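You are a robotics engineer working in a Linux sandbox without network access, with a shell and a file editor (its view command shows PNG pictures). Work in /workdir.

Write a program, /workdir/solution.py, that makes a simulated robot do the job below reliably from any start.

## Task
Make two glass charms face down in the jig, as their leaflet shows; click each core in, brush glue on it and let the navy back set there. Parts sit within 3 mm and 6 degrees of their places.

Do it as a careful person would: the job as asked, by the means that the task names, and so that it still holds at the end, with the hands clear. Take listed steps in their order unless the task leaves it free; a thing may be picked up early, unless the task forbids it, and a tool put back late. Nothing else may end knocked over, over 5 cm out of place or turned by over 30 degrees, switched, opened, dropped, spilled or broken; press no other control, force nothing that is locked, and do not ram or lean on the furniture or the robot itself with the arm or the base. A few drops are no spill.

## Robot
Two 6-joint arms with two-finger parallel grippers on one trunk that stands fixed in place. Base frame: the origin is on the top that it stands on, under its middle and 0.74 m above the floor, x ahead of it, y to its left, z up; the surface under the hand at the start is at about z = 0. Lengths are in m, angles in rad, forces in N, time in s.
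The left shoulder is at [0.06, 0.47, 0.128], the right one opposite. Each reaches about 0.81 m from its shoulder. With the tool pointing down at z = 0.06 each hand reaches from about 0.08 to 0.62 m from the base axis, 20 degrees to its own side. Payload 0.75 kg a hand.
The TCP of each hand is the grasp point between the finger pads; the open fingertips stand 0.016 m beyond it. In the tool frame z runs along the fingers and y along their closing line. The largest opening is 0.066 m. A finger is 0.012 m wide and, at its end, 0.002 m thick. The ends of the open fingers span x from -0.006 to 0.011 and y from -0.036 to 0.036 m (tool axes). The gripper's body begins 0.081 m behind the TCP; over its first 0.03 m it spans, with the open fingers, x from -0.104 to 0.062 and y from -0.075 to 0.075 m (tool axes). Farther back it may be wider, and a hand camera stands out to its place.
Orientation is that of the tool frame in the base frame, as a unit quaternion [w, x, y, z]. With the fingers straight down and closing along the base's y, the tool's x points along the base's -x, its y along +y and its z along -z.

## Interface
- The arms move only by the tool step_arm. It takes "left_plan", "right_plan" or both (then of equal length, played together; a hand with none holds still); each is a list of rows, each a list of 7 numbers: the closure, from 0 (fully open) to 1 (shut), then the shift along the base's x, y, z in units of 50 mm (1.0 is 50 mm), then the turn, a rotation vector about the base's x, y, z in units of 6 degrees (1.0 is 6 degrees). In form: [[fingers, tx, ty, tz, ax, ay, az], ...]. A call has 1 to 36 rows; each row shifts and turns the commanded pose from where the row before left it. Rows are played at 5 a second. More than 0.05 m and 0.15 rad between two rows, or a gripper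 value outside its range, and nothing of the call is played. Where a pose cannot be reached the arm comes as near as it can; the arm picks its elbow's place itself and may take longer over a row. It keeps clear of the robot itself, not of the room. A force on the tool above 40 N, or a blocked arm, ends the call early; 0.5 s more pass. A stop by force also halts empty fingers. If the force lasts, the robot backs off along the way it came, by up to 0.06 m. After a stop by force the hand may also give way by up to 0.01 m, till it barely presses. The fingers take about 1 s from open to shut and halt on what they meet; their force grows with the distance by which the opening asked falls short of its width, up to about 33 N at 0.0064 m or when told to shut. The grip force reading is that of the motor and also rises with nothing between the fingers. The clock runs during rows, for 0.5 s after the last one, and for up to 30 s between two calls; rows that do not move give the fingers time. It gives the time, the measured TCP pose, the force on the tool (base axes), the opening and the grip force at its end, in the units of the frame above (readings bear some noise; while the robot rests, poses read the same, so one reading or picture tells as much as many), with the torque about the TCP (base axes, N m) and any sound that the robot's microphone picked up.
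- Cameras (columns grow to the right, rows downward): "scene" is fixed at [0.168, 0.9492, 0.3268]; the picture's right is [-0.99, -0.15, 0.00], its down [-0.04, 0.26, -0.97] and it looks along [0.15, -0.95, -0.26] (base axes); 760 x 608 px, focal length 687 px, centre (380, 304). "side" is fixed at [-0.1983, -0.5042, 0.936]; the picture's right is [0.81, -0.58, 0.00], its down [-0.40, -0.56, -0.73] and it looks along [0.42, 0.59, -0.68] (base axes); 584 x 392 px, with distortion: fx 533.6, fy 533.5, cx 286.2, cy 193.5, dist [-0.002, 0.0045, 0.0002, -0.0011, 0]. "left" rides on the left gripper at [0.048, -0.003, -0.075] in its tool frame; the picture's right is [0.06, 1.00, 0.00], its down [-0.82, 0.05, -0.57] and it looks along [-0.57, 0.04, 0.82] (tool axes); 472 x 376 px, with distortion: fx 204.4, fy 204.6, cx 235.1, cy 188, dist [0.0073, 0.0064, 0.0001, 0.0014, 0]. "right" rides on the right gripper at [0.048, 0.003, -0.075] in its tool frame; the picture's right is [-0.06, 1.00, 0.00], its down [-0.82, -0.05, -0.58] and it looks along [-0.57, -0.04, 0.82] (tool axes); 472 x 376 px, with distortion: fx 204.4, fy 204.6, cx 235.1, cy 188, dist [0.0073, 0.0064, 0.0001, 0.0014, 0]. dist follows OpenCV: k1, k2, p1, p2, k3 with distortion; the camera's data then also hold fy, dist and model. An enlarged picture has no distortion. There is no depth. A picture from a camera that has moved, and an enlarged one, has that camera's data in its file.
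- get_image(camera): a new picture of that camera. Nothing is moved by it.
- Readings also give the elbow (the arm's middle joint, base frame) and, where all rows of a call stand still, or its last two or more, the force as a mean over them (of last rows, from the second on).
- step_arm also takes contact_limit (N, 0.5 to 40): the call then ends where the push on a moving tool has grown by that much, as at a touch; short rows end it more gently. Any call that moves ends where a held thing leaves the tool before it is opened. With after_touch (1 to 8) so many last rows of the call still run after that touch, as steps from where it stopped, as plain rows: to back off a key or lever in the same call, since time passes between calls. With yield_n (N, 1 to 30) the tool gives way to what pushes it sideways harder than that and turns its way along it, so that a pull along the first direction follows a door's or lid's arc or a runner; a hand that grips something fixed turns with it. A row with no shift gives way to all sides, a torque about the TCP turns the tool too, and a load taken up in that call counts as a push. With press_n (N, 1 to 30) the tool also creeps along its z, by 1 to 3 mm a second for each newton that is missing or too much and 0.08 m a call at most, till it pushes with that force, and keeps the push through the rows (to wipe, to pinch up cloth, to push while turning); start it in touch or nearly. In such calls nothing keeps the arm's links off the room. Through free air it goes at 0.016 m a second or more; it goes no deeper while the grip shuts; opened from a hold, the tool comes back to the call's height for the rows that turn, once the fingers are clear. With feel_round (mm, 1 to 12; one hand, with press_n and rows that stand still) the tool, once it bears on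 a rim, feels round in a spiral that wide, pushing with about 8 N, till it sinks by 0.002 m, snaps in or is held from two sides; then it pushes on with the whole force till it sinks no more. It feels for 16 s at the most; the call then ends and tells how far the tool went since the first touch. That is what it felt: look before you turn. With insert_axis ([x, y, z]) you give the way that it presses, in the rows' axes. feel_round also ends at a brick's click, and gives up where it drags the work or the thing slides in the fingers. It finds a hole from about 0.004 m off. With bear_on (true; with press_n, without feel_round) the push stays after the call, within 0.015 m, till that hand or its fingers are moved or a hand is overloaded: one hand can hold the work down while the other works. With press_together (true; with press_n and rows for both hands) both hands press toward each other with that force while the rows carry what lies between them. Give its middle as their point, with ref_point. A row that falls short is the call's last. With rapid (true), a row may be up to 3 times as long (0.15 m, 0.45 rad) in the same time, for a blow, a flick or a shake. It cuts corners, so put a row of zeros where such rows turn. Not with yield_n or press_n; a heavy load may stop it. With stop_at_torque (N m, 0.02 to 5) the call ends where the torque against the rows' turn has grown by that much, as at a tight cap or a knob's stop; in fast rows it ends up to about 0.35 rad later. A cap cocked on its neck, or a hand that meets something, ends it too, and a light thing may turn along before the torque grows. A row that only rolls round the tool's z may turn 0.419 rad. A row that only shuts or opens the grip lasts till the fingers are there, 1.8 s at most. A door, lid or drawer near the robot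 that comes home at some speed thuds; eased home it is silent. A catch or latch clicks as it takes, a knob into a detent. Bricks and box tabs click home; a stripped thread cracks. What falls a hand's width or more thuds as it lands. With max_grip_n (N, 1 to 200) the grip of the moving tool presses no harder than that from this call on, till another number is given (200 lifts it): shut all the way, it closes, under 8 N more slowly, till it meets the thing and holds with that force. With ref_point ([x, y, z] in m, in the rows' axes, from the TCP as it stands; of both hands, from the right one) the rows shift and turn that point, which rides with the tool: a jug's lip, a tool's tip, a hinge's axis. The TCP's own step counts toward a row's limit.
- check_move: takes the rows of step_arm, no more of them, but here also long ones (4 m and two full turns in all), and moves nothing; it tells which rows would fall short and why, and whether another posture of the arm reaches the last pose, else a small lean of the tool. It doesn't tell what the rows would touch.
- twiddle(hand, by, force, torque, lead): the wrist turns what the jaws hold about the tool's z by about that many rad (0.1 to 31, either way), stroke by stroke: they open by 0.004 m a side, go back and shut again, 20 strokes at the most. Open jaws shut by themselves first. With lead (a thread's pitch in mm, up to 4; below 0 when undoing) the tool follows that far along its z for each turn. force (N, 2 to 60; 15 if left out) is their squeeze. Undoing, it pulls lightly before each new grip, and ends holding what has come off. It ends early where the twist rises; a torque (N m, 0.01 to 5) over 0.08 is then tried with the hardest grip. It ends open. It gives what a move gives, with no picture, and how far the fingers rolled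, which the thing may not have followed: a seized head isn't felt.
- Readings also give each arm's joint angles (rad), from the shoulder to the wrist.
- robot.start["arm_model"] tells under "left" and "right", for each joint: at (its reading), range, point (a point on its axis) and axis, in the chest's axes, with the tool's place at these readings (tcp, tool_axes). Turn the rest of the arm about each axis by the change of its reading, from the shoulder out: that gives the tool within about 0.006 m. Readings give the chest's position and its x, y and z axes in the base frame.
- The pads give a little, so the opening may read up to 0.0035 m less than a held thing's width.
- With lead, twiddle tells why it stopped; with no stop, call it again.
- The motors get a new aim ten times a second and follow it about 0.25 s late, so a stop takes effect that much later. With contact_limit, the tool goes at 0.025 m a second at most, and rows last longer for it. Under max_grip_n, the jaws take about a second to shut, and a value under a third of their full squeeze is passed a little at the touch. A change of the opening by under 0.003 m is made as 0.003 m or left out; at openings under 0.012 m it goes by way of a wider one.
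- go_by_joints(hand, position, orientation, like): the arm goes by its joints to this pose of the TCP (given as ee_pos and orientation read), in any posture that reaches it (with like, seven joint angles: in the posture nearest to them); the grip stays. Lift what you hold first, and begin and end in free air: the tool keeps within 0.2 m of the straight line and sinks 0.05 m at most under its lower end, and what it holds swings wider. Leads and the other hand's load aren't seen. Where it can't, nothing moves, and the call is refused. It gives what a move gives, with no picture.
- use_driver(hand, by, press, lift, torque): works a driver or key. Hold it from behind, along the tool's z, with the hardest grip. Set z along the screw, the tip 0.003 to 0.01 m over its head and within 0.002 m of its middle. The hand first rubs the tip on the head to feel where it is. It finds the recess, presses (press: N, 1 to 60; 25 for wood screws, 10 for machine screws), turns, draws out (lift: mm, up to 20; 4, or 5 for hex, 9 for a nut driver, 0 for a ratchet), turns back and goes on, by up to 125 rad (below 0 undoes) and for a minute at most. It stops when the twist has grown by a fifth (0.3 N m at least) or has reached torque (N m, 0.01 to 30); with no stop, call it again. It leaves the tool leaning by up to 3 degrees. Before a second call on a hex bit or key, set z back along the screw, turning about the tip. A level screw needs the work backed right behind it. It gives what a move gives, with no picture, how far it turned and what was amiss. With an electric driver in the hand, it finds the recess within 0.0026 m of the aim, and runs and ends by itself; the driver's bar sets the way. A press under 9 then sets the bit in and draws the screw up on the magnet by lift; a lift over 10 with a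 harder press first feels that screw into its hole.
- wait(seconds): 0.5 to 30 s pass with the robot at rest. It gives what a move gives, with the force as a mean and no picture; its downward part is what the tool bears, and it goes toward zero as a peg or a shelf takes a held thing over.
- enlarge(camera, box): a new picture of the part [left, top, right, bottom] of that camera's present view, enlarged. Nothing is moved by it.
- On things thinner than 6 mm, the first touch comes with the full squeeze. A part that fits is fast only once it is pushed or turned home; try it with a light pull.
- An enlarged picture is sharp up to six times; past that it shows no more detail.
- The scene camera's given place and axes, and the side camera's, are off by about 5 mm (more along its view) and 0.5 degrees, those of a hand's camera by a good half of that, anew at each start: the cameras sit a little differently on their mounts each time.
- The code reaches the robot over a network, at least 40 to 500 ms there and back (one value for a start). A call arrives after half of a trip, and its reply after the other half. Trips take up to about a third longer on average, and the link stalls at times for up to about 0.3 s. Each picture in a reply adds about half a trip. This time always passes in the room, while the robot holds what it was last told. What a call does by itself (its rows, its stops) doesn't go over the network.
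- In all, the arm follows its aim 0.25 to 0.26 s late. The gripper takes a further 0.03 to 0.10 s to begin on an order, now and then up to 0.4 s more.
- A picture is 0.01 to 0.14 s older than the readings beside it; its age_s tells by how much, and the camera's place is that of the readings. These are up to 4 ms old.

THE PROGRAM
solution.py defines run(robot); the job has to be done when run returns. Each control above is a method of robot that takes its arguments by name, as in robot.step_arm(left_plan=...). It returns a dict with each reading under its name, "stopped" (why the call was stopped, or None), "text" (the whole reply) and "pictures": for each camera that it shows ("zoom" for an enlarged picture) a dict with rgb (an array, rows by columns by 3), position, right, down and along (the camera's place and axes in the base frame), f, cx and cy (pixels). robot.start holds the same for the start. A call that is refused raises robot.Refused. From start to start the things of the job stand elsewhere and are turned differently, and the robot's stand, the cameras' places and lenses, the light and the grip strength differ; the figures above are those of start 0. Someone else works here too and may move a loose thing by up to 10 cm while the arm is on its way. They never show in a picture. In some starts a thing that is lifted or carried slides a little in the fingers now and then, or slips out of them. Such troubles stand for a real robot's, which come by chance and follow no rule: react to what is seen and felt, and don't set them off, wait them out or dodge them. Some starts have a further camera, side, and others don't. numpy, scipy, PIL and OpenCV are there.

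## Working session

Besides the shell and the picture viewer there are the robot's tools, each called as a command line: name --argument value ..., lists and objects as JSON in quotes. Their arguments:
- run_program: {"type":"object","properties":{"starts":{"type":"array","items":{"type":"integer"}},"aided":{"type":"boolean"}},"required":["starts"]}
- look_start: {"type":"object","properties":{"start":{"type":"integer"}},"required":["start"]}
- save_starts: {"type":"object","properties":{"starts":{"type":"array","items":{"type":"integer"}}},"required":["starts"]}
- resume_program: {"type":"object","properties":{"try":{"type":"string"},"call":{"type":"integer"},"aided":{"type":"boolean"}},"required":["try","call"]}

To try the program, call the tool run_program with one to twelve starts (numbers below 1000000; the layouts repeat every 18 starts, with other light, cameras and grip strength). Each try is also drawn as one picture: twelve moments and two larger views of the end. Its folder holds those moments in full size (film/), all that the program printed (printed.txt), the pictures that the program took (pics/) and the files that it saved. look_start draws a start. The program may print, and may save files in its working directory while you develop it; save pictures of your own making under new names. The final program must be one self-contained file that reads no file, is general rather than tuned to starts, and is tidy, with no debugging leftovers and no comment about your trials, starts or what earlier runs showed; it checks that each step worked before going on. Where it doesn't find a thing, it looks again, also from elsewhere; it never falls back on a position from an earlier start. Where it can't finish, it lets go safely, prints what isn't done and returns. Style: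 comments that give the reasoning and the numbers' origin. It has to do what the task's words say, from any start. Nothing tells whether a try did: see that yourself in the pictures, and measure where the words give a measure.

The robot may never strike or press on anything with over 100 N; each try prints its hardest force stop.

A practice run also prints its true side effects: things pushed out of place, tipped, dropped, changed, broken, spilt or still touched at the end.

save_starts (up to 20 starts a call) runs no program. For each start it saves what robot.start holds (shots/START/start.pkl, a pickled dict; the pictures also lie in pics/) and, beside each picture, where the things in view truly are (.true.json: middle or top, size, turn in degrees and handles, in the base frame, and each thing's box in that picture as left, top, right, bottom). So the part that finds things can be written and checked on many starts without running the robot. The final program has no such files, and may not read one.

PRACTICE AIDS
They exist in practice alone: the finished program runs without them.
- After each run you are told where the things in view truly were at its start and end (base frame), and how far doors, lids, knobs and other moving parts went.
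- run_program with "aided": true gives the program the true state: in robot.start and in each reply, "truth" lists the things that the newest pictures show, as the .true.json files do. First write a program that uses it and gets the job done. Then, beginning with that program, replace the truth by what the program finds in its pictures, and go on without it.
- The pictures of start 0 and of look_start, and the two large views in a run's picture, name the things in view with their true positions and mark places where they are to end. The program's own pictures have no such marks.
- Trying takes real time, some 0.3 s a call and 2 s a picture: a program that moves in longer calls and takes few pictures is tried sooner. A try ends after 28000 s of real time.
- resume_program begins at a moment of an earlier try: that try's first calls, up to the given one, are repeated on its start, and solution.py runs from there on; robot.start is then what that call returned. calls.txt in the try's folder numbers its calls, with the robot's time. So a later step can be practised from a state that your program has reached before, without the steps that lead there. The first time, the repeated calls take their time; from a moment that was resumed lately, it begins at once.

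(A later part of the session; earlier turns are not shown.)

```bash
cd /workdir && cat -n src/60_bench.py
```

```text
     1	
     2	
     3	# ---------------------------------------------------------------- the bench
     4	
     5	SIDES = (1, -1)     # the left and the right nest, each with its board
     6	SIDE_NAMES = {1: "left", -1: "right"}
     7	HOVER = 35 * MM
     8	
     9	
    10	def note(*_): pass  # dev
    11	class Bench:
    12	    """The left arm, what it knows of the things on the table, and its ways between them."""
    13	
    14	    def __init__(self, robot):
    15	        self.robot, self.arm = robot, Arm(robot)
    16	        self.jig, self.leaflet, self.boards = None, None, {}
    17	        self.table_edge = flat(-1, 0, 0)                # it is looked for only if it is needed
    18	        self.stacks = {side: [] for side in SIDES}      # what lies on each nest
    19	        self.lying = {}                                 # (part, side): where it was last seen
    20	        self.unsure = set()                             # those of them that need a close look
    21	        self.flipped = set()                            # those that lie upside down
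    22	        self.spun = set()                               # the sides whose picture may have turned unseen
    23	        self.held = None                                # the held part with its side, and its pose in the tool frame
    24	        self.brush = None                               # its pose in the tool frame while it is held
    25	        self.prints = {}                                # the face of a back and of a core, as they lay on their stands
    26	
    27	    def nest(self, side, jig=None):
    28	        return (jig or self.jig) @ flat(0, side * NEST_Y, NEST_TOP)
    29	
    30	    def stand(self, disc, side):
    31	        return self.boards[side] @ Pose(p=disc.place(side))
    32	
    33	    def on_stand(self, disc, side):
    34	        pose = self.lying.get((disc, side))
    35	        return pose is not None and np.linalg.norm(pose.p - self.stand(disc, side).p) < 8 * MM
    36	
    37	    def ground(self, point):
    38	        """The place under a point, on a board or else on the table."""
    39	        on_board = any((np.abs(board.inverse() @ point)[:2] < [0.1075, 0.07]).all() for board in self.boards.values())
    40	        return np.r_[point[:2], BOARD_TOP * on_board]
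    41	
    42	    def looks(self, part, side):
    43	        """The kind of part whose outline this one shows: upside down, each card looks like the other."""
    44	        return CARDS[part is PICTURE] if part in CARDS and (part, side) in self.flipped else part
    45	
    46	    def fixed(self):
    47	        """What can't be moved, beginning with the table, the trunk with its foot, and the arm's own foot."""
    48	        found = [Block(self.table_edge @ flat(1, 0, 0), (1000, 1000), 0, 0), Block(Pose(), (0, 0), 32, 1000),
    49	                 Block(Pose(), (0, 0), 59, 85), Block(flat(*self.arm.chain.points[0][:2], 0), (0, 0), 84, 170)]
    50	        if self.leaflet:
    51	            found.append(Slope(self.leaflet))
    52	        if self.jig:
    53	            found += [Block(self.jig, (40, 80), 0, 12), Block(self.jig, (12, 104), 0, 7)]
    54	            for side in SIDES:
    55	                found.append(Block(self.nest(side), (0, 0), 30, 0))
    56	                found += [Block(self.nest(side).shifted(self.jig.R @ pin), (0, 0), 2, 6) for pin in PINS]
    57	                if self.stacks[side]:
    58	                    found.append(Block(self.nest(side), (0, 0), 21.5, 7.8))
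    59	        return found
    60	
    61	    def fixtures(self):
    62	        """All that stands on the table, but for the loose parts."""
    63	        found = self.fixed()
    64	        for side, board in self.boards.items():
    65	            found.append(Block(board, (107.5, 70), 0, 8))
    66	            found += [Block(self.stand(disc, side), (0, 0), 16.3 if disc is GLASS else 12, 0) for disc in DISCS]
    67	            if side > 0:
    68	                found.append(Block(board @ SAMPLE_ON_BOARD, (0, 0), 25, 25))
    69	            else:
    70	                found.append(Block(board @ BRUSH_ON_BOARD, (0, 0), 19, 46))
    71	                if self.brush is None:
    72	                    found.append(Block(board @ BRUSH_ON_BOARD, (0, 0), 12, 124))
    73	        return found
    74	
    75	    def obstacles(self, but=None, spare=0):
    76	        return self.fixtures() + [Block(pose, (0, 0), part.radius / MM + spare, part.height / MM)
    77	                                  for (part, side), pose in self.lying.items() if (part, side) != but]
    78	
    79	    # -------- moving about
    80	
    81	    def raised(self, pose, height):
    82	        """The angles for a pose lifted to a height, leaning outward as far as the reach needs, or None."""
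    83	        axis = unit(np.cross(pose.p - self.arm.chain.points[0], Z))
    84	        for lean in np.arange(0, 41, 4) * DEG:
    85	            q = self.arm.angles(Pose(turn(axis * lean) @ pose.R, (*pose.p[:2], max(height, pose.p[2]))))
    86	            if q is not None:
    87	                return q
    88	        return None
    89	
    90	    def go(self, goal):
    91	        """Up, across and down to a pose in free air, over the lowest way that is clear."""
    92	        arm, obstacles = self.arm, self.obstacles()
    93	        points = np.vstack([finger_points(arm.gap), BODY_POINTS])
    94	        if self.brush:
    95	            points = np.vstack([points, self.brush @ (np.linspace(BRUSH_TIP, BRUSH_TOP, 12)[:, None] * Z)])
    96	        start = arm.hand
    97	        # Near the trunk or the leaflet the hand has no room to turn; then it does so closer to its shoulder.
    98	        roomy = arm.chain.points[0] * [1, 1, 0] + [0.11, -0.22, 0]
    99	        for detour in ([], [Pose(start.R, roomy), Pose(goal.R, roomy)]):
   100	            for height in (0.06, 0.09, 0.13, 0.17, 0.21, 0.26):
   101	                up = [arm.q] + [self.raised(start, z) for z in np.arange(height, start.p[2], -0.04)[::-1]]
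   102	                down = [self.raised(goal, z) for z in [*np.arange(height, goal.p[2], -0.04), 0]]
   103	                across = [up[-1]] + [self.raised(pose, height) for pose in detour] + [down[0]]
   104	                if any(q is None for q in up + across + down):
   105	                    continue
   106	                room = [clearance(obstacles, arm.model.hand(q) @ points)
   107	                        for a, b in zip(across, across[1:]) for q in np.linspace(a, b, 25)]
   108	                # The arm trails and sags by up to 15 mm on its way.
   109	                if min(room) > max(min(25 * MM, room[0] - 3 * MM, room[-1] - 3 * MM), 15 * MM):
   110	                    return arm.follow(up + across[1:-1] + down)
   111	        raise Trouble("there is no clear way")
   112	
   113	    def hover(self, goal):
   114	        """Comes to rest at a pose; a second short move takes out the first one's 2 degrees of lag."""
   115	        arm, above = self.arm, goal.shifted(10 * MM * Z)
   116	        if arm.angles(above) is None:
   117	            raise Trouble("a place is out of reach")
   118	        if np.linalg.norm(arm.hand.p - goal.p) > 0.04 or np.linalg.norm(turn_between(arm.hand.R, goal.R)) > 0.3:
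   119	            self.go(above)
   120	        arm.follow([arm.q, arm.angles(above)])
   121	        arm.come_down(goal.p - arm.hand.p)
   122	
   123	    def possible(self, goal, gap, obstacles, margin, elbow=0.7):
   124	        """Whether the hand can come down to this pose, with the fingers clear by a margin."""
   125	        return (clearance(obstacles, goal @ finger_points(gap)) >= margin
   126	                and clearance(obstacles, goal @ BODY_POINTS) >= 12 * MM
   127	                and self.arm.angles(goal, elbow) is not None
   128	                and self.arm.angles(goal.shifted((HOVER + 15 * MM) * Z)) is not None)
   129	
   130	    def orientations(self, place, swing=0):
   131	        """Headings and leans for the tool at a place, the easiest first."""
   132	        heading = self.arm.outward(place) + swing * DEG
   133	        options = sorted(((yaw, lean) for yaw in range(-180, 180, 15) for lean in range(-35, 46, 5)),
   134	                         key=lambda o: abs(o[0]) / 40 + abs(o[1]) / 5)
   135	        return [(heading + yaw * DEG, lean * DEG) for yaw, lean in options]
   136	
   137	    def look_at(self, place, width, swing=0):
   138	        """A picture of so wide a stretch, from as near and as straight above as there is room for."""
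   139	        arm, obstacles = self.arm, self.obstacles()
   140	        if arm.closure:
   141	            arm.open(rows=2)
   142	        for distance in width / 2 + np.array([0, 0.04, 0.09]):
   143	            for yaw, lean in self.orientations(place, swing):
   144	                R = pointing(yaw, lean)
   145	                goal = Pose(R, place - R @ (FINGERTIPS + distance * Z))
   146	                if (clearance(obstacles, goal @ np.vstack([finger_points(arm.OPEN), BODY_POINTS])) > 20 * MM
   147	                        and arm.angles(goal, 0.75) is not None):
   148	                    self.go(goal)
   149	                    return arm.look(place, width)
   150	        raise Trouble("there is no room to look at a place")
   151	
   152	    # -------- getting to know the table
   153	
   154	    def prepare(self):
   155	        """Parks the right arm, learns the left arm's errors and finds the things."""
   156	        right = read_pose(self.robot.start, "right").p
   157	        if right[1] > -0.3:
   158	            way = np.array([0.33, -0.40, 0.26]) - right
   159	            rows = int(np.linalg.norm(way) / 0.03) + 1
   160	            self.robot.step_arm(right_plan=[[0, *(way / rows / (50 * MM)).tolist(), 0, 0, 0]] * rows)
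   161	        self.arm.open(rows=1)
   162	        views = self.survey()
   163	        calibration = Calibration(self.arm.model)
   164	        self.learn_at_jig(calibration, views)
   165	        # The boards lie far apart, so they show how the arm's foot is tilted.
   166	        things = {side: calibration.add_thing(self.find_board(views, side, DISCS)) for side in SIDES}
   167	        for view in views:
   168	            for thing, outline in [(0, jig_outline)] + [(thing, board_outline) for thing in things.values()]:
   169	                if np.linalg.norm(view.camera.p - calibration.pose(thing).p) < 0.45:
   170	                    calibration.add_view(thing, view, outline, calibration.pose(thing), spread(2, 2, 0.7, 1))
   171	        calibration.adjust(2, 2)
   172	        # Edges are found to a few tenths of a pixel; a larger misfit means a wrong model.
   173	        if calibration.adjust(0.3) > 0.3:
   174	            raise Trouble("the pictures of the jig and the boards don't agree")
   175	        self.jig = calibration.pose(0)
   176	        self.boards = {side: calibration.pose(thing) for side, thing in things.items()}
   177	        self.lying = {(disc, side): self.stand(disc, side) for disc in DISCS for side in SIDES}
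   178	        note("cal", calibration.x, self.jig.R, self.jig.p)  # dev
   179	        self.find_leaflet(views)
   180	        self.find_bezels(views)
   181	        note("state", self)  # dev
   182	
   183	    def survey(self):
   184	        views = []
   185	        for x, y, z, lean in SURVEY:
   186	            self.go(Pose(pointing(0, lean * DEG), (x, y, z)))
   187	            views.append(self.arm.look())
   188	        return views
   189	
   190	    def learn_at_jig(self, calibration, views):
   191	        arm = self.arm
   192	        found = [Map([view], NEST_TOP, TOP_LOW, TOP_HIGH, 4 * MM).match(
   193	            jig_drawing, 0.1, np.arange(-90, 90, 6) * DEG) for view in views]
   194	        self.jig, score = max(found, key=lambda f: f[1])
   195	        if score < 0.55:
   196	            raise Trouble("the jig isn't in sight")
   197	        calibration.add_thing(self.jig)
   198	        for yaw, lean, distance in JIG_LOOKS:
   199	            middle = self.jig @ (NEST_TOP * Z)
   200	            camera = pointing(self.jig.yaw + yaw * DEG, lean * DEG) @ arm.model.mount.R
   201	            goal = Pose(camera, middle - distance * camera[:, 2]) @ arm.model.mount.inverse()
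   202	            if arm.angles(goal) is None:
   203	                continue
   204	            self.go(goal)
   205	            view = arm.look(middle, 0.2)
   206	            guess, _ = Map([view], NEST_TOP, middle - 0.13, middle + 0.13, 1.5 * MM).match(
   207	                jig_drawing, 0.1, self.jig.yaw + np.arange(-12, 13, 3) * DEG)
   208	            if calibration.add_view(0, view, jig_outline, guess, spread(5, 5, 2, 2)):
   209	                calibration.adjust(3, 2)
   210	                self.jig = calibration.pose(0)
   211	        if len(calibration.edges) < len(JIG_LOOKS) / 2:
   212	            raise Trouble("the jig isn't seen well enough")
   213	        calibration.add_fingers(arm.look(arm.hand @ (5 * MM * Z), 0.075))
   214	
   215	    def find_board(self, views, side, discs, where=lambda points: True):
   216	        plan = Map(views, 8 * MM, TOP_LOW, TOP_HIGH, 3 * MM)
   217	        board, score = plan.match(board_drawing(side, discs), 0.136, np.arange(-180, 180, 6) * DEG, where(plan.points))
   218	        if score < 0.45:
   219	            raise Trouble("a board isn't in sight")
   220	        nearest = sorted(views, key=lambda view: np.linalg.norm(view.camera.p - board.p))[:3]
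   221	        return Fit(nearest, board_outline, board, spread(3, 0, 0, 2.5)).pose
   222	
   223	    def find_boards_again(self):
   224	        """Someone may have moved a board, with what lies on it."""
   225	        views = self.survey()
   226	        for side, old in self.boards.items():
   227	            discs = [disc for disc in DISCS if self.on_stand(disc, side)]
   228	            new = self.find_board(views, side, discs, lambda points: np.linalg.norm(points - old.p, axis=-1) < 0.15)
   229	            # An emptied board looks the same when turned round.
   230	            if abs(wrap(new.yaw - old.yaw)) > np.pi / 2:
   231	                new = new @ flat(0, 0, 0, np.pi)
   232	            print("board", side, (new.p - old.p) * 1e3, round(wrap(new.yaw - old.yaw) / DEG))  # dev
   233	            self.boards[side] = new
   234	            for disc in discs:
   235	                self.lying[disc, side] = self.stand(disc, side)
   236	
   237	    def find_leaflet(self, views):
   238	        """It stands behind the jig."""
   239	        plan = Map(views, 0, TOP_LOW, TOP_HIGH, 3 * MM)
   240	        self.leaflet, score = plan.match(leaflet_drawing, 0.201, np.arange(-30, 31, 2) * DEG,
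   241	                                         plan.points[..., 0] > self.jig.p[0] + 0.05)
   242	        if score < 0.5:
   243	            raise Trouble("the leaflet isn't in sight")
   244	
   245	    def find_ledges(self, place):
   246	        """Poses on the edge of the top at a place, with their x axes pointing inward."""
   247	        if place[2] > 0:
   248	            board = min(self.boards.values(), key=lambda board: np.linalg.norm(board.p - place))
   249	            return [board @ flat(0, 0, BOARD_TOP, quarter * np.pi / 2) @ flat(-out * MM, along * MM, 0)
   250	                    for quarter, (out, half) in enumerate([(107.5, 70), (70, 107.5)] * 2)
   251	                    for along in np.arange(35 - half, half - 34, 10)]
   252	        # The table's near edge is free midway between the trunk and the arm's foot.
   253	        middle = np.array([-0.06, self.arm.chain.points[0][1] / 2, 0])
   254	        plan = Map([self.look_at(middle, 0.22)], 0, middle - [0.12, 0.09, 0], middle + [0.1, 0.09, 0], 1 * MM)
   255	        note("pic")  # dev
   256	        edge, score = plan.match(table_edge_drawing, 0.06, np.arange(-8, 9) * DEG,
   257	                                 np.abs(plan.points[..., 1] - middle[1]) < 2 * MM)
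   258	        print("  table edge", edge.p * 1e3, round(edge.yaw / DEG), round(score, 2))  # dev
   259	        if score < 0.6:
   260	            raise Trouble("the table's edge isn't in sight")
   261	        self.table_edge = edge
   262	        return [edge]
   263	
   264	    def unclaimed(self, points, but, apart):
   265	        """Which of these places lie before the leaflet and apart from the round things that are known."""
   266	        known = [pose.p for key, pose in self.lying.items() if key != but]
   267	        known += [self.nest(side).p for side in SIDES if self.stacks[side] or but is None]
   268	        # No disc stays on the sample's dome or on the brush, but their rims pass for one up to 10 mm beside them.
   269	        rounded = [self.boards[1] @ SAMPLE_ON_BOARD.p, self.boards[-1] @ BRUSH_ON_BOARD.p]
   270	        free = (self.leaflet.inverse() @ points)[..., 0] < -15 * MM
   271	        for place, least in [(place, apart) for place in known] + [(place, max(apart, 15 * MM)) for place in rounded]:
   272	            free &= np.linalg.norm((points - place)[..., :2], axis=-1) > least
   273	        return free
   274	
   275	    def find_bezels(self, views):
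   276	        """The two likeliest places; a close look will tell whether bezels lie there."""
   277	        plan = Map(views, 5 * MM, TOP_LOW, TOP_HIGH, 1.5 * MM)
   278	        where, found = self.unclaimed(plan.points, None, 22 * MM), []
   279	        for _ in SIDES:
   280	            found.append(plan.match(bezel_drawing, 0.029, [0], where)[0])
   281	            where &= np.linalg.norm(plan.points - found[-1].p, axis=-1) > 30 * MM
   282	        for side, bezel in zip(SIDES, sorted(found, key=lambda bezel: -bezel.p[1])):
   283	            self.lying[BEZEL, side] = bezel
   284	            self.unsure.add((BEZEL, side))
   285	
   286	    def find_turn(self, part, views, pose, within=180):
   287	        """The pose turned as a bezel's tab or a disc's print shows it, or None if they are missing.
   288	
   289	        From above, a glass or a picture looks the same however it is turned.
   290	        """
   291	        if part is BEZEL:
   292	            pose, contrast = find_tab(views, pose, within)
   293	            # Half hidden by a finger it scores about 0.35, and seems turned by some degrees.
   294	            return pose if contrast > (0.45 if self.held else 0.2) else None
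   295	        if part not in self.prints:
   296	            return pose
   297	        found = [find_print(view, part, pose, self.prints[part], within) for view in views]
   298	        turned, correlation = max(found, key=lambda f: f[1])
   299	        print("  print", round(correlation, 2), round(wrap(turned.yaw - pose.yaw) / DEG))  # dev
   300	        # A wrong turn scores under 0.25. A core's grain is faint enough to be lost in a glare.
   301	        return turned if correlation > 0.4 else pose if part is CORE else None
   302	
   303	    def rested(self, part, pose, view):
   304	        """A picture tells the distance least well, so a rim that seems just over or in its top is put on that."""
   305	        gap, ray = pose.p[2] - part.radius * np.sin(pose.slant) - self.ground(pose.p)[2], view.camera.p - pose.p
   306	        return pose.shifted(-gap * ray / ray[2]) if -4.5 * MM < gap < 2.5 * MM else pose
   307	
   308	    def examine(self, part, side, place):
   309	        """Looks at a place from two sides; if the part lies there, notes its pose and which side is up."""
   310	        key, flipped = (part, side), False
   311	        views = [self.look_at(place * [1, 1, 0] + 10 * MM * Z, 0.11, swing) for swing in (30, -30)]
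   312	        fits = {kind: max((fit_resting([view], kind, place) for view in views), key=lambda fit: fit.support)
   313	                for kind in (CARDS if part in CARDS else [part])}
   314	        fit = max(fits.values(), key=lambda fit: fit.support)
   315	        height = fit.pose.p[2] - self.ground(fit.pose.p)[2]
   316	        if part in CARDS:
   317	            kind = BACK if is_printed(fit) else PICTURE
   318	            fit, flipped = fits[kind], kind is not part
   319	        elif part is CORE:
   320	            flipped = not has_hub(fit)
   321	        elif part is GLASS:
   322	            # It looks the same either way, but on a flat top its dome holds the rim 5 mm up.
   323	            flipped = height < 3.3 * MM or (height > 8 * MM and key in self.flipped)
   324	        note("fits", fit)  # dev
   325	        print("  examine", part.name, fit.pose.p * 1e3, round(fit.pose.slant / DEG), round(fit.support, 2), "flipped" * bool(flipped))  # dev
   326	        # Where the turn can't be seen, it most likely is what it was.
   327	        pose = fit.pose @ flat(0, 0, 0, self.lying[key].yaw - fit.pose.yaw)
   328	        if not flipped:
   329	            pose = self.find_turn(part, views, pose)
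   330	        # A smaller ring, such as an empty stand, passes for a disc that lies under the table's top.
   331	        if fit.support < 0.72 or pose is None or pose.p[2] < -4 * MM or not self.unclaimed(pose.p, key, 8 * MM):
   332	            return False
   333	        self.lying[key] = self.rested(part, pose, fit.views[0])
   334	        self.unsure.discard(key)
   335	        if part is PICTURE:
   336	            self.spun.add(side)
   337	        self.flipped = self.flipped - {key} | ({key} if flipped else set())
   338	        return True
   339	
   340	    def search(self, part, side):
   341	        """Looks for a part where it was, then around there, then over the whole work top."""
   342	        last = self.lying[part, side].p * [1, 1, 0]
   343	        if self.examine(part, side, last):
   344	            return
   345	        self.find_boards_again()
   346	        grid = [np.array([x, y, 0]) for x in (0.14, 0.27, 0.40) for y in np.arange(-0.12, 0.53, 0.128)]
   347	        grid.sort(key=lambda middle: np.linalg.norm(middle - last))
   348	        # A plain disc scores over 0.8 and a printed one about 0.5; faint rings come last but for those nearby.
   349	        looks = [(self.lying[part, side].p * [1, 1, 0], 0.35), *((m, 0.5) for m in grid), *((m, 0.35) for m in grid)]
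   350	        tried = []
   351	        for middle, faintest in looks:
   352	            view = self.look_at(middle, 0.22)
   353	            note("pic")  # dev
   354	            plans = [Map([view], z, middle - 0.12, middle + 0.12, 0.7 * MM) for z in (3 * MM, 11 * MM, 20 * MM)]
   355	            scores = np.stack([plan.rings(part.radius) for plan in plans])
   356	            points = np.stack([plan.points for plan in plans])
   357	            scores *= self.unclaimed(points, (part, side), 10 * MM)
   358	            for _ in range(4):
   359	                for place in tried:
   360	                    scores *= np.linalg.norm((points - place)[..., :2], axis=-1) > 12 * MM
   361	                print("  ring", points.reshape(-1, 3)[scores.argmax()] * 1e3, scores.max().round(2))  # dev
   362	                if scores.max() < faintest:
   363	                    break
   364	                tried.append(points.reshape(-1, 3)[scores.argmax()])
   365	                if self.examine(part, side, tried[-1]):
   366	                    return
   367	        raise Lost(f"the {SIDE_NAMES[side]} {part.name} is nowhere to be seen")
```

```bash
cd /workdir && sed -n 1,400p src/70_job.py
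```

```text
# ---------------------------------------------------------------- the job

class Grasp:
    """How a part is taken: the tool's pose in the part's frame, and the opening to come with.

    The pads' lowest corner reaches `depth` below the part's top.
    """
    FLAT = 18 * DEG     # a disc's rim is cut in 20 flats, with a corner on its x axis

    def __init__(self, part, yaw, lean, depth, gap):
        # Squeezed across two corners a disc would twist by up to 9 degrees, so the pads go on the nearest flats.
        if part is not BEZEL:
            yaw = (np.floor(yaw / self.FLAT) + 0.5) * self.FLAT
        R, over = pointing(yaw, lean), max(depth - part.height / 2, min(depth, 2 * MM) / 2)
        self.point, self.gap = grip_point(lean, over), gap
        self.tool = Pose(R, (part.height - depth + over) * Z - R @ self.point)


class Job(Bench):
    """The leaflet's steps."""

    def __init__(self, robot):
        super().__init__(robot)
        self.taken_at = None      # the hand's pose when it took what it holds
        self.let_go_at = None     # where the last part left the fingers
        self.sample = None        # a view of the sample charm and its picture's pose, if they were needed
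        self.flaws = []           # what went wrong for good, but doesn't hinder the other steps
        self.swing = 0            # how far the preferred heading of the hand is turned (degrees)

    def steps(self):
        """Each step is done for both charms before the next, as on the leaflet."""
        steps = [("finding the things", self.prepare)]
        for part in (BEZEL, GLASS, PICTURE, CORE, BACK):
            if part is BACK:
                steps += [(f"gluing the {SIDE_NAMES[side]} core", self.glue, side) for side in SIDES]
                steps.append(("putting the brush back", self.return_brush))
            for side in SIDES:
                steps.append((f"laying the {SIDE_NAMES[side]} {part.name}", self.add, part, side))
                if part is CORE:
                    steps.append((f"clicking the {SIDE_NAMES[side]} core in", self.click, side))
        return steps + [("letting the glue set", self.let_set)]

    def carry_out(self):
        steps = self.steps()
        try:
            while steps:
                self.persist(*steps[0][1:])
                steps.pop(0)
                note("state", self)  # dev
            print(f"Not done: {'; '.join(self.flaws)}." if self.flaws else "Done: both charms are made.")
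        except Trouble as trouble:
            print(f"Not done, because {trouble}: {', '.join(step[0] for step in steps)}.")
            self.give_up()

    def give_up(self):
        """Puts what is held back where it came from, and gets the hand out of the way."""
        arm = self.arm
        try:
            if self.brush:
                self.persist(self.return_brush)
            elif self.held:
                self.hover(self.taken_at.shifted(HOVER * Z))
                arm.come_down(self.taken_at.p + 1 * MM * Z - arm.hand.p)
        except Trouble as trouble:
            print(f"What is held can't be put back: {trouble}.")
        for move in (lambda: arm.open(min(arm.gap + 8 * MM, arm.OPEN), 1), lambda: arm.rise(0.1)):
            try:
                move()
            except Trouble as trouble:
                print(f"On leaving, {trouble}.")

    def persist(self, step, *arguments):
        """Does a step; after a trouble it finds its bearings again and starts the step anew."""
        trouble = None
        # Each further attempt prefers another heading, so that it doesn't fail in the same way.
        for self.swing in (0, 0, 35, -35, 0, 60, -60, 0, 20):
            try:
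                if trouble:
                    self.recover(trouble)
                return step(*arguments)
            except Lost:
                raise
            except Trouble as error:
                trouble = error
                print(f"Trouble: {trouble}.")
                # The thinnest thing that it holds, the brush, is 16 mm thick.
                if isinstance(trouble, Dropped) or self.arm.gap < 10 * MM:
                    self.brush = None
                    if self.held:
                        self.note_release()
                note("trouble", self)  # dev
        raise trouble

    def note_release(self):
        """What has left the fingers near its nest counts as laid till a look shows otherwise."""
        (part, side), held = self.held
        pose, self.held = self.arm.hand @ held, None
        self.let_go_at = flat(*pose.p[:2], 0, pose.yaw)
        if np.linalg.norm((pose.p - self.nest(side).p)[:2]) < 0.07:
            self.stacks[side].append(part)
            self.unsure.discard((part, side))
        else:
            self.lying[part, side] = self.let_go_at

    def recover(self, trouble):
        if not (self.held or self.brush) and self.arm.closure == 1:
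            self.arm.open(min(self.arm.gap + 8 * MM, self.arm.OPEN), 1)
        if self.arm.hand.p[2] < 0.07:
            self.arm.rise(HOVER)
        if isinstance(trouble, Missing):
            self.find_boards_again()

    # -------- taking a part

    def choose(self, part, side, pose):
        """The easiest grasp that works both where the part lies and over its nest, or None."""
        there = self.obstacles(but=(part, side))
        if clearance(there, (pose @ part.points) + 2 * MM * Z) < 0.5 * MM:
            return None     # it lies under something
        # The fingers come down aslant, and a touch is enough to tip a disc off its stand.
        here = self.obstacles(but=(part, side), spare=6)
        depths, spare_height = [part.height / 2 + 2 * MM], 0
        if part is BEZEL:
            here.append(Block(pose @ flat(31 * MM, 0, 0), (5, 0), 7, 8))    # its tab
            depths = [5 * MM, 3.5 * MM]
        elif part not in CARDS:
            # It is thick enough to be pinched off a bare top, with the fingertips nearly touching that.
            depths, spare_height = depths + [0.75 * part.height], 1.5 * MM
        width, nest = 2 * part.radius, self.nest(side)
        for elbow in (0.9, 0.7):
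            for level_depth in depths:
                for yaw, lean in self.orientations(nest.p, self.swing):
                    # Leaning pads end in a corner, off which a thin disc would roll.
                    depth = level_depth + 4 * MM * abs(np.sin(lean)) * (part is not BEZEL)
                    place = nest.shifted((2 * MM if part is BEZEL else BEZEL_HEIGHT + 1 * MM + depth - part.height) * Z)
                    grasp = Grasp(part, yaw - nest.yaw, lean, depth, width + 7 * MM)
                    pick = pose.shifted(spare_height * Z) @ grasp.tool
                    if (self.possible(pick, grasp.gap, here, 1.5 * MM, elbow)
                            and self.possible(place @ grasp.tool, width + 6 * MM, there, 0.7 * MM, elbow)):
                        # Where there is room, the fingers come with a wider opening.
                        grasp.gap += 6 * MM * self.possible(pick, grasp.gap + 6 * MM, here, 1.5 * MM, elbow)
                        return grasp
        return None

    def fingertip_pose(self, places, obstacles, margin):
        """An orientation in which the shut fingers can get to all these places, or None."""
        for yaw, lean in self.orientations(places[0]):
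            R = pointing(yaw, lean)
            tip = grip_point(lean, 0) if lean else FINGERTIPS
            if all(self.possible(Pose(R, place - R @ tip), 0, obstacles, margin) for place in places):
                return R, tip
        return None

    def pulls(self, side):
        """Ways to draw a bezel to a free place, the roomiest and shortest first: the fingertips' places and its end."""
        pose, fixtures, obstacles = self.lying[BEZEL, side], self.fixtures(), self.obstacles(but=(BEZEL, side))
        start, ring, found = self.ground(pose.p), BEZEL_RADIUS * spokes(24), []
        for distance, direction, beside in product(np.arange(25, 101, 15) * MM, spokes(32), (0, -5 * MM, 5 * MM)):
            line = start + beside * np.cross(Z, direction)
            end = flat(*(line + distance * direction), pose.yaw)
            # The round bezel slides off what it only grazes. It has to end on the same level.
            swept = np.linspace(start + 5 * MM * direction, end.p, 8)[:, None] + ring + 10 * MM * Z
            graze = max(1 * MM - clearance(fixtures, swept), 0)
            if graze > 4 * MM or max(clearance(fixtures, point) for point in end @ (0.6 * ring[::3])) > 1 * MM:
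                continue
            # The fingers cross the bezel's hole before they meet its wall, at half its height.
            way = np.linspace(line, end.p + 14 * MM * direction, int(distance / (7 * MM)) + 3) + 4 * MM * Z
            # Its tab swings on the way, and nothing may be lifted along with it afterwards.
            room = clearance(obstacles, end @ (BEZEL.points * [1, 1, 0] + 12 * MM * Z))
            tight = max(12 * MM - room, 0) + max(15 * MM - clearance(obstacles, way + 11 * MM * Z), 0)
            if clearance(obstacles, end @ (BEZEL.points * [1.1, 1.1, 0.5] + 4 * MM * Z)) > 2 * MM:
                found.append((distance + 2 * abs(beside) + 10 * graze + 10 * tight, way, end))
        return [pull[1:] for pull in sorted(found, key=lambda pull: pull[0])]

    def pull_clear(self, side):
        """Draws a bezel that can't be taken where it lies to a free place, with the shut fingertips inside it."""
        arm, obstacles = self.arm, self.obstacles(but=(BEZEL, side))
        for way, end in self.pulls(side):
            tool = self.fingertip_pose(way, obstacles, 3.5 * MM) or self.fingertip_pose(way, obstacles, 1.5 * MM)
            if tool and self.choose(BEZEL, side, end):
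                break
        else:
            raise Lost(f"the {SIDE_NAMES[side]} bezel can't be reached")
        (R, tip), direction = tool, unit(way[-1] - way[0])
        print("  pull", way[0] * 1e3, way[-1] * 1e3, "lean", round(180 - Pose(R).slant / DEG), "yaw", round(np.arctan2(-R[0, 1], R[1, 1]) / DEG))  # dev
        arm.shut(10)
        self.hover(Pose(R, way[0] + HOVER * Z - R @ tip))
        arm.settle(tip, way[0], np.array([1.5, 1.5, 1]) * MM)
        self.unsure.add((BEZEL, side))
        arm.depart(way[1] - arm.hand @ tip)
        print("   at", (arm.hand @ tip - way[1]) * 1e3)  # dev
        # Short legs, each from where the last one truly ended, keep the fingertips off the ground.
        for place in way[2:]:
            arm.shift((place - arm.hand @ tip, 3))
            print("   at", (arm.hand @ tip - place) * 1e3)  # dev
        self.lying[BEZEL, side] = end.shifted((arm.hand @ tip - way[-1]) * [1, 1, 0])
        arm.shift((-8 * MM * direction, 2))
        arm.rise(HOVER)
        self.find_boards_again()     # a board is easily drawn along

    def slide(self, start, way, obstacles=None, gap=18 * MM):
        """Sets the fingertips lightly on a disc's top and leads it through these shifts.

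        Set apart by a gap, they keep it from turning. Returns the shift that was made.
        """
        arm, start = self.arm, start + 3 * MM * Z
        tool = self.fingertip_pose([start, *(start + way)], obstacles or self.obstacles(), 1 * MM)
        if tool is None:
            raise Lost("there is no room to slide a disc")
        R, tip = tool
        arm.open(gap, 5)
        self.hover(Pose(R, start + 20 * MM * Z - R @ tip))
        arm.settle(tip, start, np.ones(3) * 1.2 * MM)
        arm.shift((np.zeros(3), 14), press_n=3)
        first, ordered = arm.hand, np.zeros(3)
        print("  slide from", (arm.hand @ tip - start) * 1e3, "by", way[-1] * 1e3)  # dev
        # The joints first give by some millimetres, so it goes on till the readings show the move.
        for by, share in [(by, 1) for by in way[:-1]] + [(way[-1], 0.8)] * 8:
            left = (by - (arm.hand @ tip - first @ tip)) * [1, 1, 0]
            if left @ unit(by) > 0.7 * MM or np.linalg.norm(left) > 2 * MM:
                twist = turn_between(arm.hand.R, first.R)[2]
                shares = np.linspace(0, share, 5 + int(np.linalg.norm(left) / 0.01 + abs(twist) / 0.1))
                arm.play([flat(*(s * left), s * twist) for s in shares], press_n=3)
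                ordered += share * left
                print("   slid", (arm.hand @ tip - first @ tip - by) * 1e3, round(turn_between(first.R, arm.hand.R)[2] / DEG, 1))  # dev
        moved = (arm.hand @ tip - first @ tip) * [1, 1, 0]
        # What the joints gave is taken back, or the hand would spring on as it lifts.
        arm.shift((moved - ordered, 4), press_n=3)
        print("   back by", (moved - ordered) * 1e3, "now", (arm.hand @ tip - first @ tip - moved) * 1e3)  # dev
        arm.rise(HOVER)
        return moved

    def draw_off(self, disc, side):
        """Draws a leaning disc off what it leans on, or back onto the board whose edge it has tipped over."""
        pose, obstacles = self.lying[disc, side], self.obstacles(but=(disc, side))
        downhill = unit(pose.R[:, 2] * [1, 1, 0])
        high, low = (self.ground(pose.p + sense * disc.radius * downhill)[2] for sense in (-1, 1))
        top, rim = pose.p + (disc.height + 2 * MM) * Z, disc.radius * spokes(24) + 2 * MM * Z
        self.unsure.add((disc, side))
        if high > low:
            raised = top + 12 * MM * (np.sin(pose.slant) * Z - downhill)
            moved = self.slide(raised, np.array([-25 * MM * downhill]), obstacles, gap=0)
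        else:
            ways = [turn(angle * DEG * Z) @ downhill * length * MM
                    for angle, length in ((0, 18), (45, 25), (-45, 25), (90, 40), (-90, 40))]
            by = next((by for by in ways if clearance(obstacles, self.ground(pose.p + by) + rim) > 0), ways[0])
            moved = self.slide(top + 5 * MM * downhill, np.array([by]), obstacles)
        self.lying[disc, side] = pose.shifted(moved)

    def sight(self, part, side, tool, width=0.08, doubt=spread(2.5, 0.7, 0.7)):
        """Hovers over the tool's pose for a part and looks where the part lies exactly."""
        guess = self.lying[part, side]
        if self.arm.closure:
            self.arm.open(rows=2)
        self.hover(tool.shifted(HOVER * Z))
        view = self.arm.look(guess.p, width)
        fit = Fit([view], self.looks(part, side).outline, guess, doubt)
        note("fits", fit)  # dev
        print(part.name, side, (fit.pose.p - guess.p) * 1e3, round(fit.support, 2), "yaw", round(np.arctan2(-tool.R[0, 1], tool.R[1, 1]) / DEG), "lean", round(-np.arcsin(tool.R[2, 0]) / DEG))  # dev
        self.unsure.add((part, side))
        if fit.support < 0.68:
            raise Trouble(f"the {SIDE_NAMES[side]} {part.name} isn't where it was")
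        self.lying[part, side] = self.rested(part, fit.pose, view)
        return view, self.lying[part, side]

    def grip(self, part, side, narrower=0):
        """Shuts the fingers on a part and lifts it. The pads give by about 1 mm."""
        arm = self.arm
        arm.shut(part.force)
        if not -3 * MM - narrower < arm.gap - 2 * part.radius < 1 * MM:
            raise Trouble(f"the fingers didn't close on the {part.name}")
        held = arm.hand.inverse() @ self.lying.pop((part, side))
        held.p[1] = 0       # the fingers centre it
        self.held, self.taken_at = ((part, side), held), arm.hand
        arm.rise(HOVER)

    def fetch(self, part, side):
        for _ in range(5):
            if (part, side) in self.unsure:
                self.search(part, side)
            pose = self.lying[part, side]
            grasp = self.choose(part, side, pose)
            if grasp:
                break
            # What lies flat can be drawn elsewhere only over a board or over the table.
            low = clearance(self.fixed()[1:], pose.p * [1, 1, 0] + 5 * MM * Z) > 0
            if part is BEZEL and low:
                self.pull_clear(side)
            elif part is not BEZEL and pose.slant > 8 * DEG:
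                self.draw_off(part, side)
            elif part in CARDS and low:
                return self.fetch_over_edge(part, side)
        else:
            raise Lost(f"the {SIDE_NAMES[side]} {part.name} can't be taken where it lies")
        view, pose = self.sight(part, side, self.lying[part, side] @ grasp.tool)
        if part in (CORE, BACK) and part not in self.prints and (part, side) not in self.flipped:
            self.prints[part] = read_print(view, part, pose)
        self.arm.open(grasp.gap, 1)
        self.arm.settle(grasp.point, pose @ grasp.tool @ grasp.point, np.array([1, 1, 0.6]) * MM)
        note("pick", pose @ grasp.tool @ grasp.point - self.arm.hand @ grasp.point)  # dev
        self.grip(part, side)

    def fetch_over_edge(self, part, side):
        """A card can't be pinched off a bare top, so it is slid part way over the top's edge.

        With its middle 2.8 mm inside, the fingers pass just outside the edge and hold it some
        4 mm beside its widest place. From 7 mm on they would squeeze it out.
        """
        arm, key = self.arm, (part, side)
        pose, gap, inside = self.lying[key], 2 * part.radius + 9 * MM, 2.8 * MM
        start = self.ground(pose.p)
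        pinch = Pose(pointing(np.pi, 0), np.array([-6.8, 0, -3]) * MM) @ Pose(p=-FINGERTIPS)
        ledges, obstacles = self.find_ledges(start), self.obstacles(but=key)
        # On a board it passes under the other discs; on the table it may have to shove a board aside.
        firm, beside_fingers = (self.fixtures(), obstacles) if start[2] else (self.fixed(), self.fixed())
        routes = Routes(start, part.radius, firm, obstacles)
        for ledge in sorted(ledges, key=lambda ledge: routes.effort(ledge @ (15 * MM * X))):
            over_nest = self.nest(side) @ flat(*ledge @ (inside * X), pose.yaw).inverse() @ ledge @ pinch
            if self.possible(ledge @ pinch, gap, obstacles, 0.3 * MM, 0.6) and arm.angles(over_nest) is not None:
                break
        else:
            raise Lost(f"the {SIDE_NAMES[side]} {part.name} can't be taken where it lies")
        way = routes.way(ledge @ (15 * MM * X)) - start
        self.unsure.add(key)
        for attempt in range(6):
            # The fingertips press on the half that stays on the top.
            moved = self.slide(pose @ (part.height * Z) + 7 * MM * ledge.R[:, 0], way, beside_fingers)
            self.lying[key] = flat(*(pose.p + moved)[:2], start[2], pose.yaw)
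            if attempt == 0 and not start[2]:
                self.find_boards_again()
            view, pose = self.sight(part, side, ledge @ Pose(p=10 * MM * X) @ pinch, 0.11, spread(5, 0.7, 0.3))
            beside_card = ledge @ Pose(p=(ledge.inverse() @ pose.p) * Y)
            edge = Fit([view], ledge_outline(BOARD_BORDER if start[2] else TABLE_BORDER), beside_card,
                       np.array([2 * MM, 1e-6, 1e-6, 1e-6, 1e-6, 1 * DEG]), ledge.R)
            note("fits", edge)  # dev
            if edge.support < 0.6:
                raise Trouble("the edge isn't seen clearly")
            ledge = edge.pose
            way = np.array([ledge @ (inside * X) - pose.p]) * [1, 1, 0]
            print("  edge", (ledge.inverse() @ pose.p) * 1e3, round(edge.support, 2))  # dev
            if 0 < (ledge.inverse() @ pose.p)[0] < inside + 1 * MM:
                break
        else:
            raise Trouble(f"the {part.name} doesn't come to lie over the edge")
        self.lying[key] = flat(*pose.p[:2], start[2], pose.yaw)
        arm.open(gap, 1)
        miss = arm.settle(FINGERTIPS, ledge @ pinch @ FINGERTIPS + 5 * MM * Z, np.array([0.55, 0.55, 1]) * MM)
        arm.shift(((miss[2] - 4.5 * MM) * Z, 8))
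        note("pick", miss)  # dev
        self.grip(part, side, 3 * MM)

    # -------- turning it over, after a fall

    def bring(self, R, place):
        """Brings the held disc's middle down to a place; returns that middle in the tool frame."""
        (disc, _), held = self.held
        middle = held @ (disc.height / 2 * Z)
        self.hover(Pose(R, place + HOVER * Z - R @ middle))
        self.arm.settle(middle, place, np.ones(3) * 1.5 * MM)
        return middle

    def let_go(self):
        """Leaves the held disc where it is, to be looked at afresh."""
        key, held = self.held
        pose = self.arm.hand @ held
        self.arm.open(2 * key[0].radius + 7 * MM, 1)
        self.held, self.lying[key] = None, flat(*pose.p, pose.yaw)
        self.unsure.add(key)
        self.arm.rise(HOVER)

    def put_on_stand(self, disc, side):
        """The stand presses the disc level between the pads."""
        stand, obstacles, grip = self.stand(disc, side), self.obstacles(), self.held[1].inverse()
        for yaw, _ in self.orientations(stand.p):
            tool = flat(*stand.p, yaw + np.pi - grip.yaw) @ grip
            if self.possible(tool, 2 * disc.radius + 7 * MM, obstacles, 1 * MM):
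                break
        else:
            raise Lost(f"the {disc.name} can't be put on its stand")
        self.bring(tool.R, stand.p + 14 * MM * Z)
        self.arm.shift((-12 * MM * Z, 10))
        self.let_go()

    def turn_over(self, disc, side):
        """The table's edge swings the disc round between the pads: by 50 degrees from below, then from the side."""
        arm, (edge,) = self.arm, self.find_ledges(np.zeros(3))
        # It only swings when it is held by the middle of the pads, and for that it has to lie on its stand.
        if not self.on_stand(disc, side):
            self.fetch(disc, side)
            self.put_on_stand(disc, side)
        self.fetch(disc, side)
        inward = edge.R[:, 0]
        self.bring(pointing(edge.yaw + np.pi, 0), edge @ (np.array([-12, 0, 10]) * MM))
        arm.shift((-15 * MM * Z, 10), (2 * MM * inward - 12 * MM * Z, 10))
        arm.shift((-15 * MM * inward, 3), (60 * MM * Z, 3))
        middle = self.bring(pointing(edge.yaw, 0), edge @ (np.array([-24, 0, 9]) * MM))
        arm.depart(6 * MM * inward)
        for ahead in range(-12, 43, 6):
```

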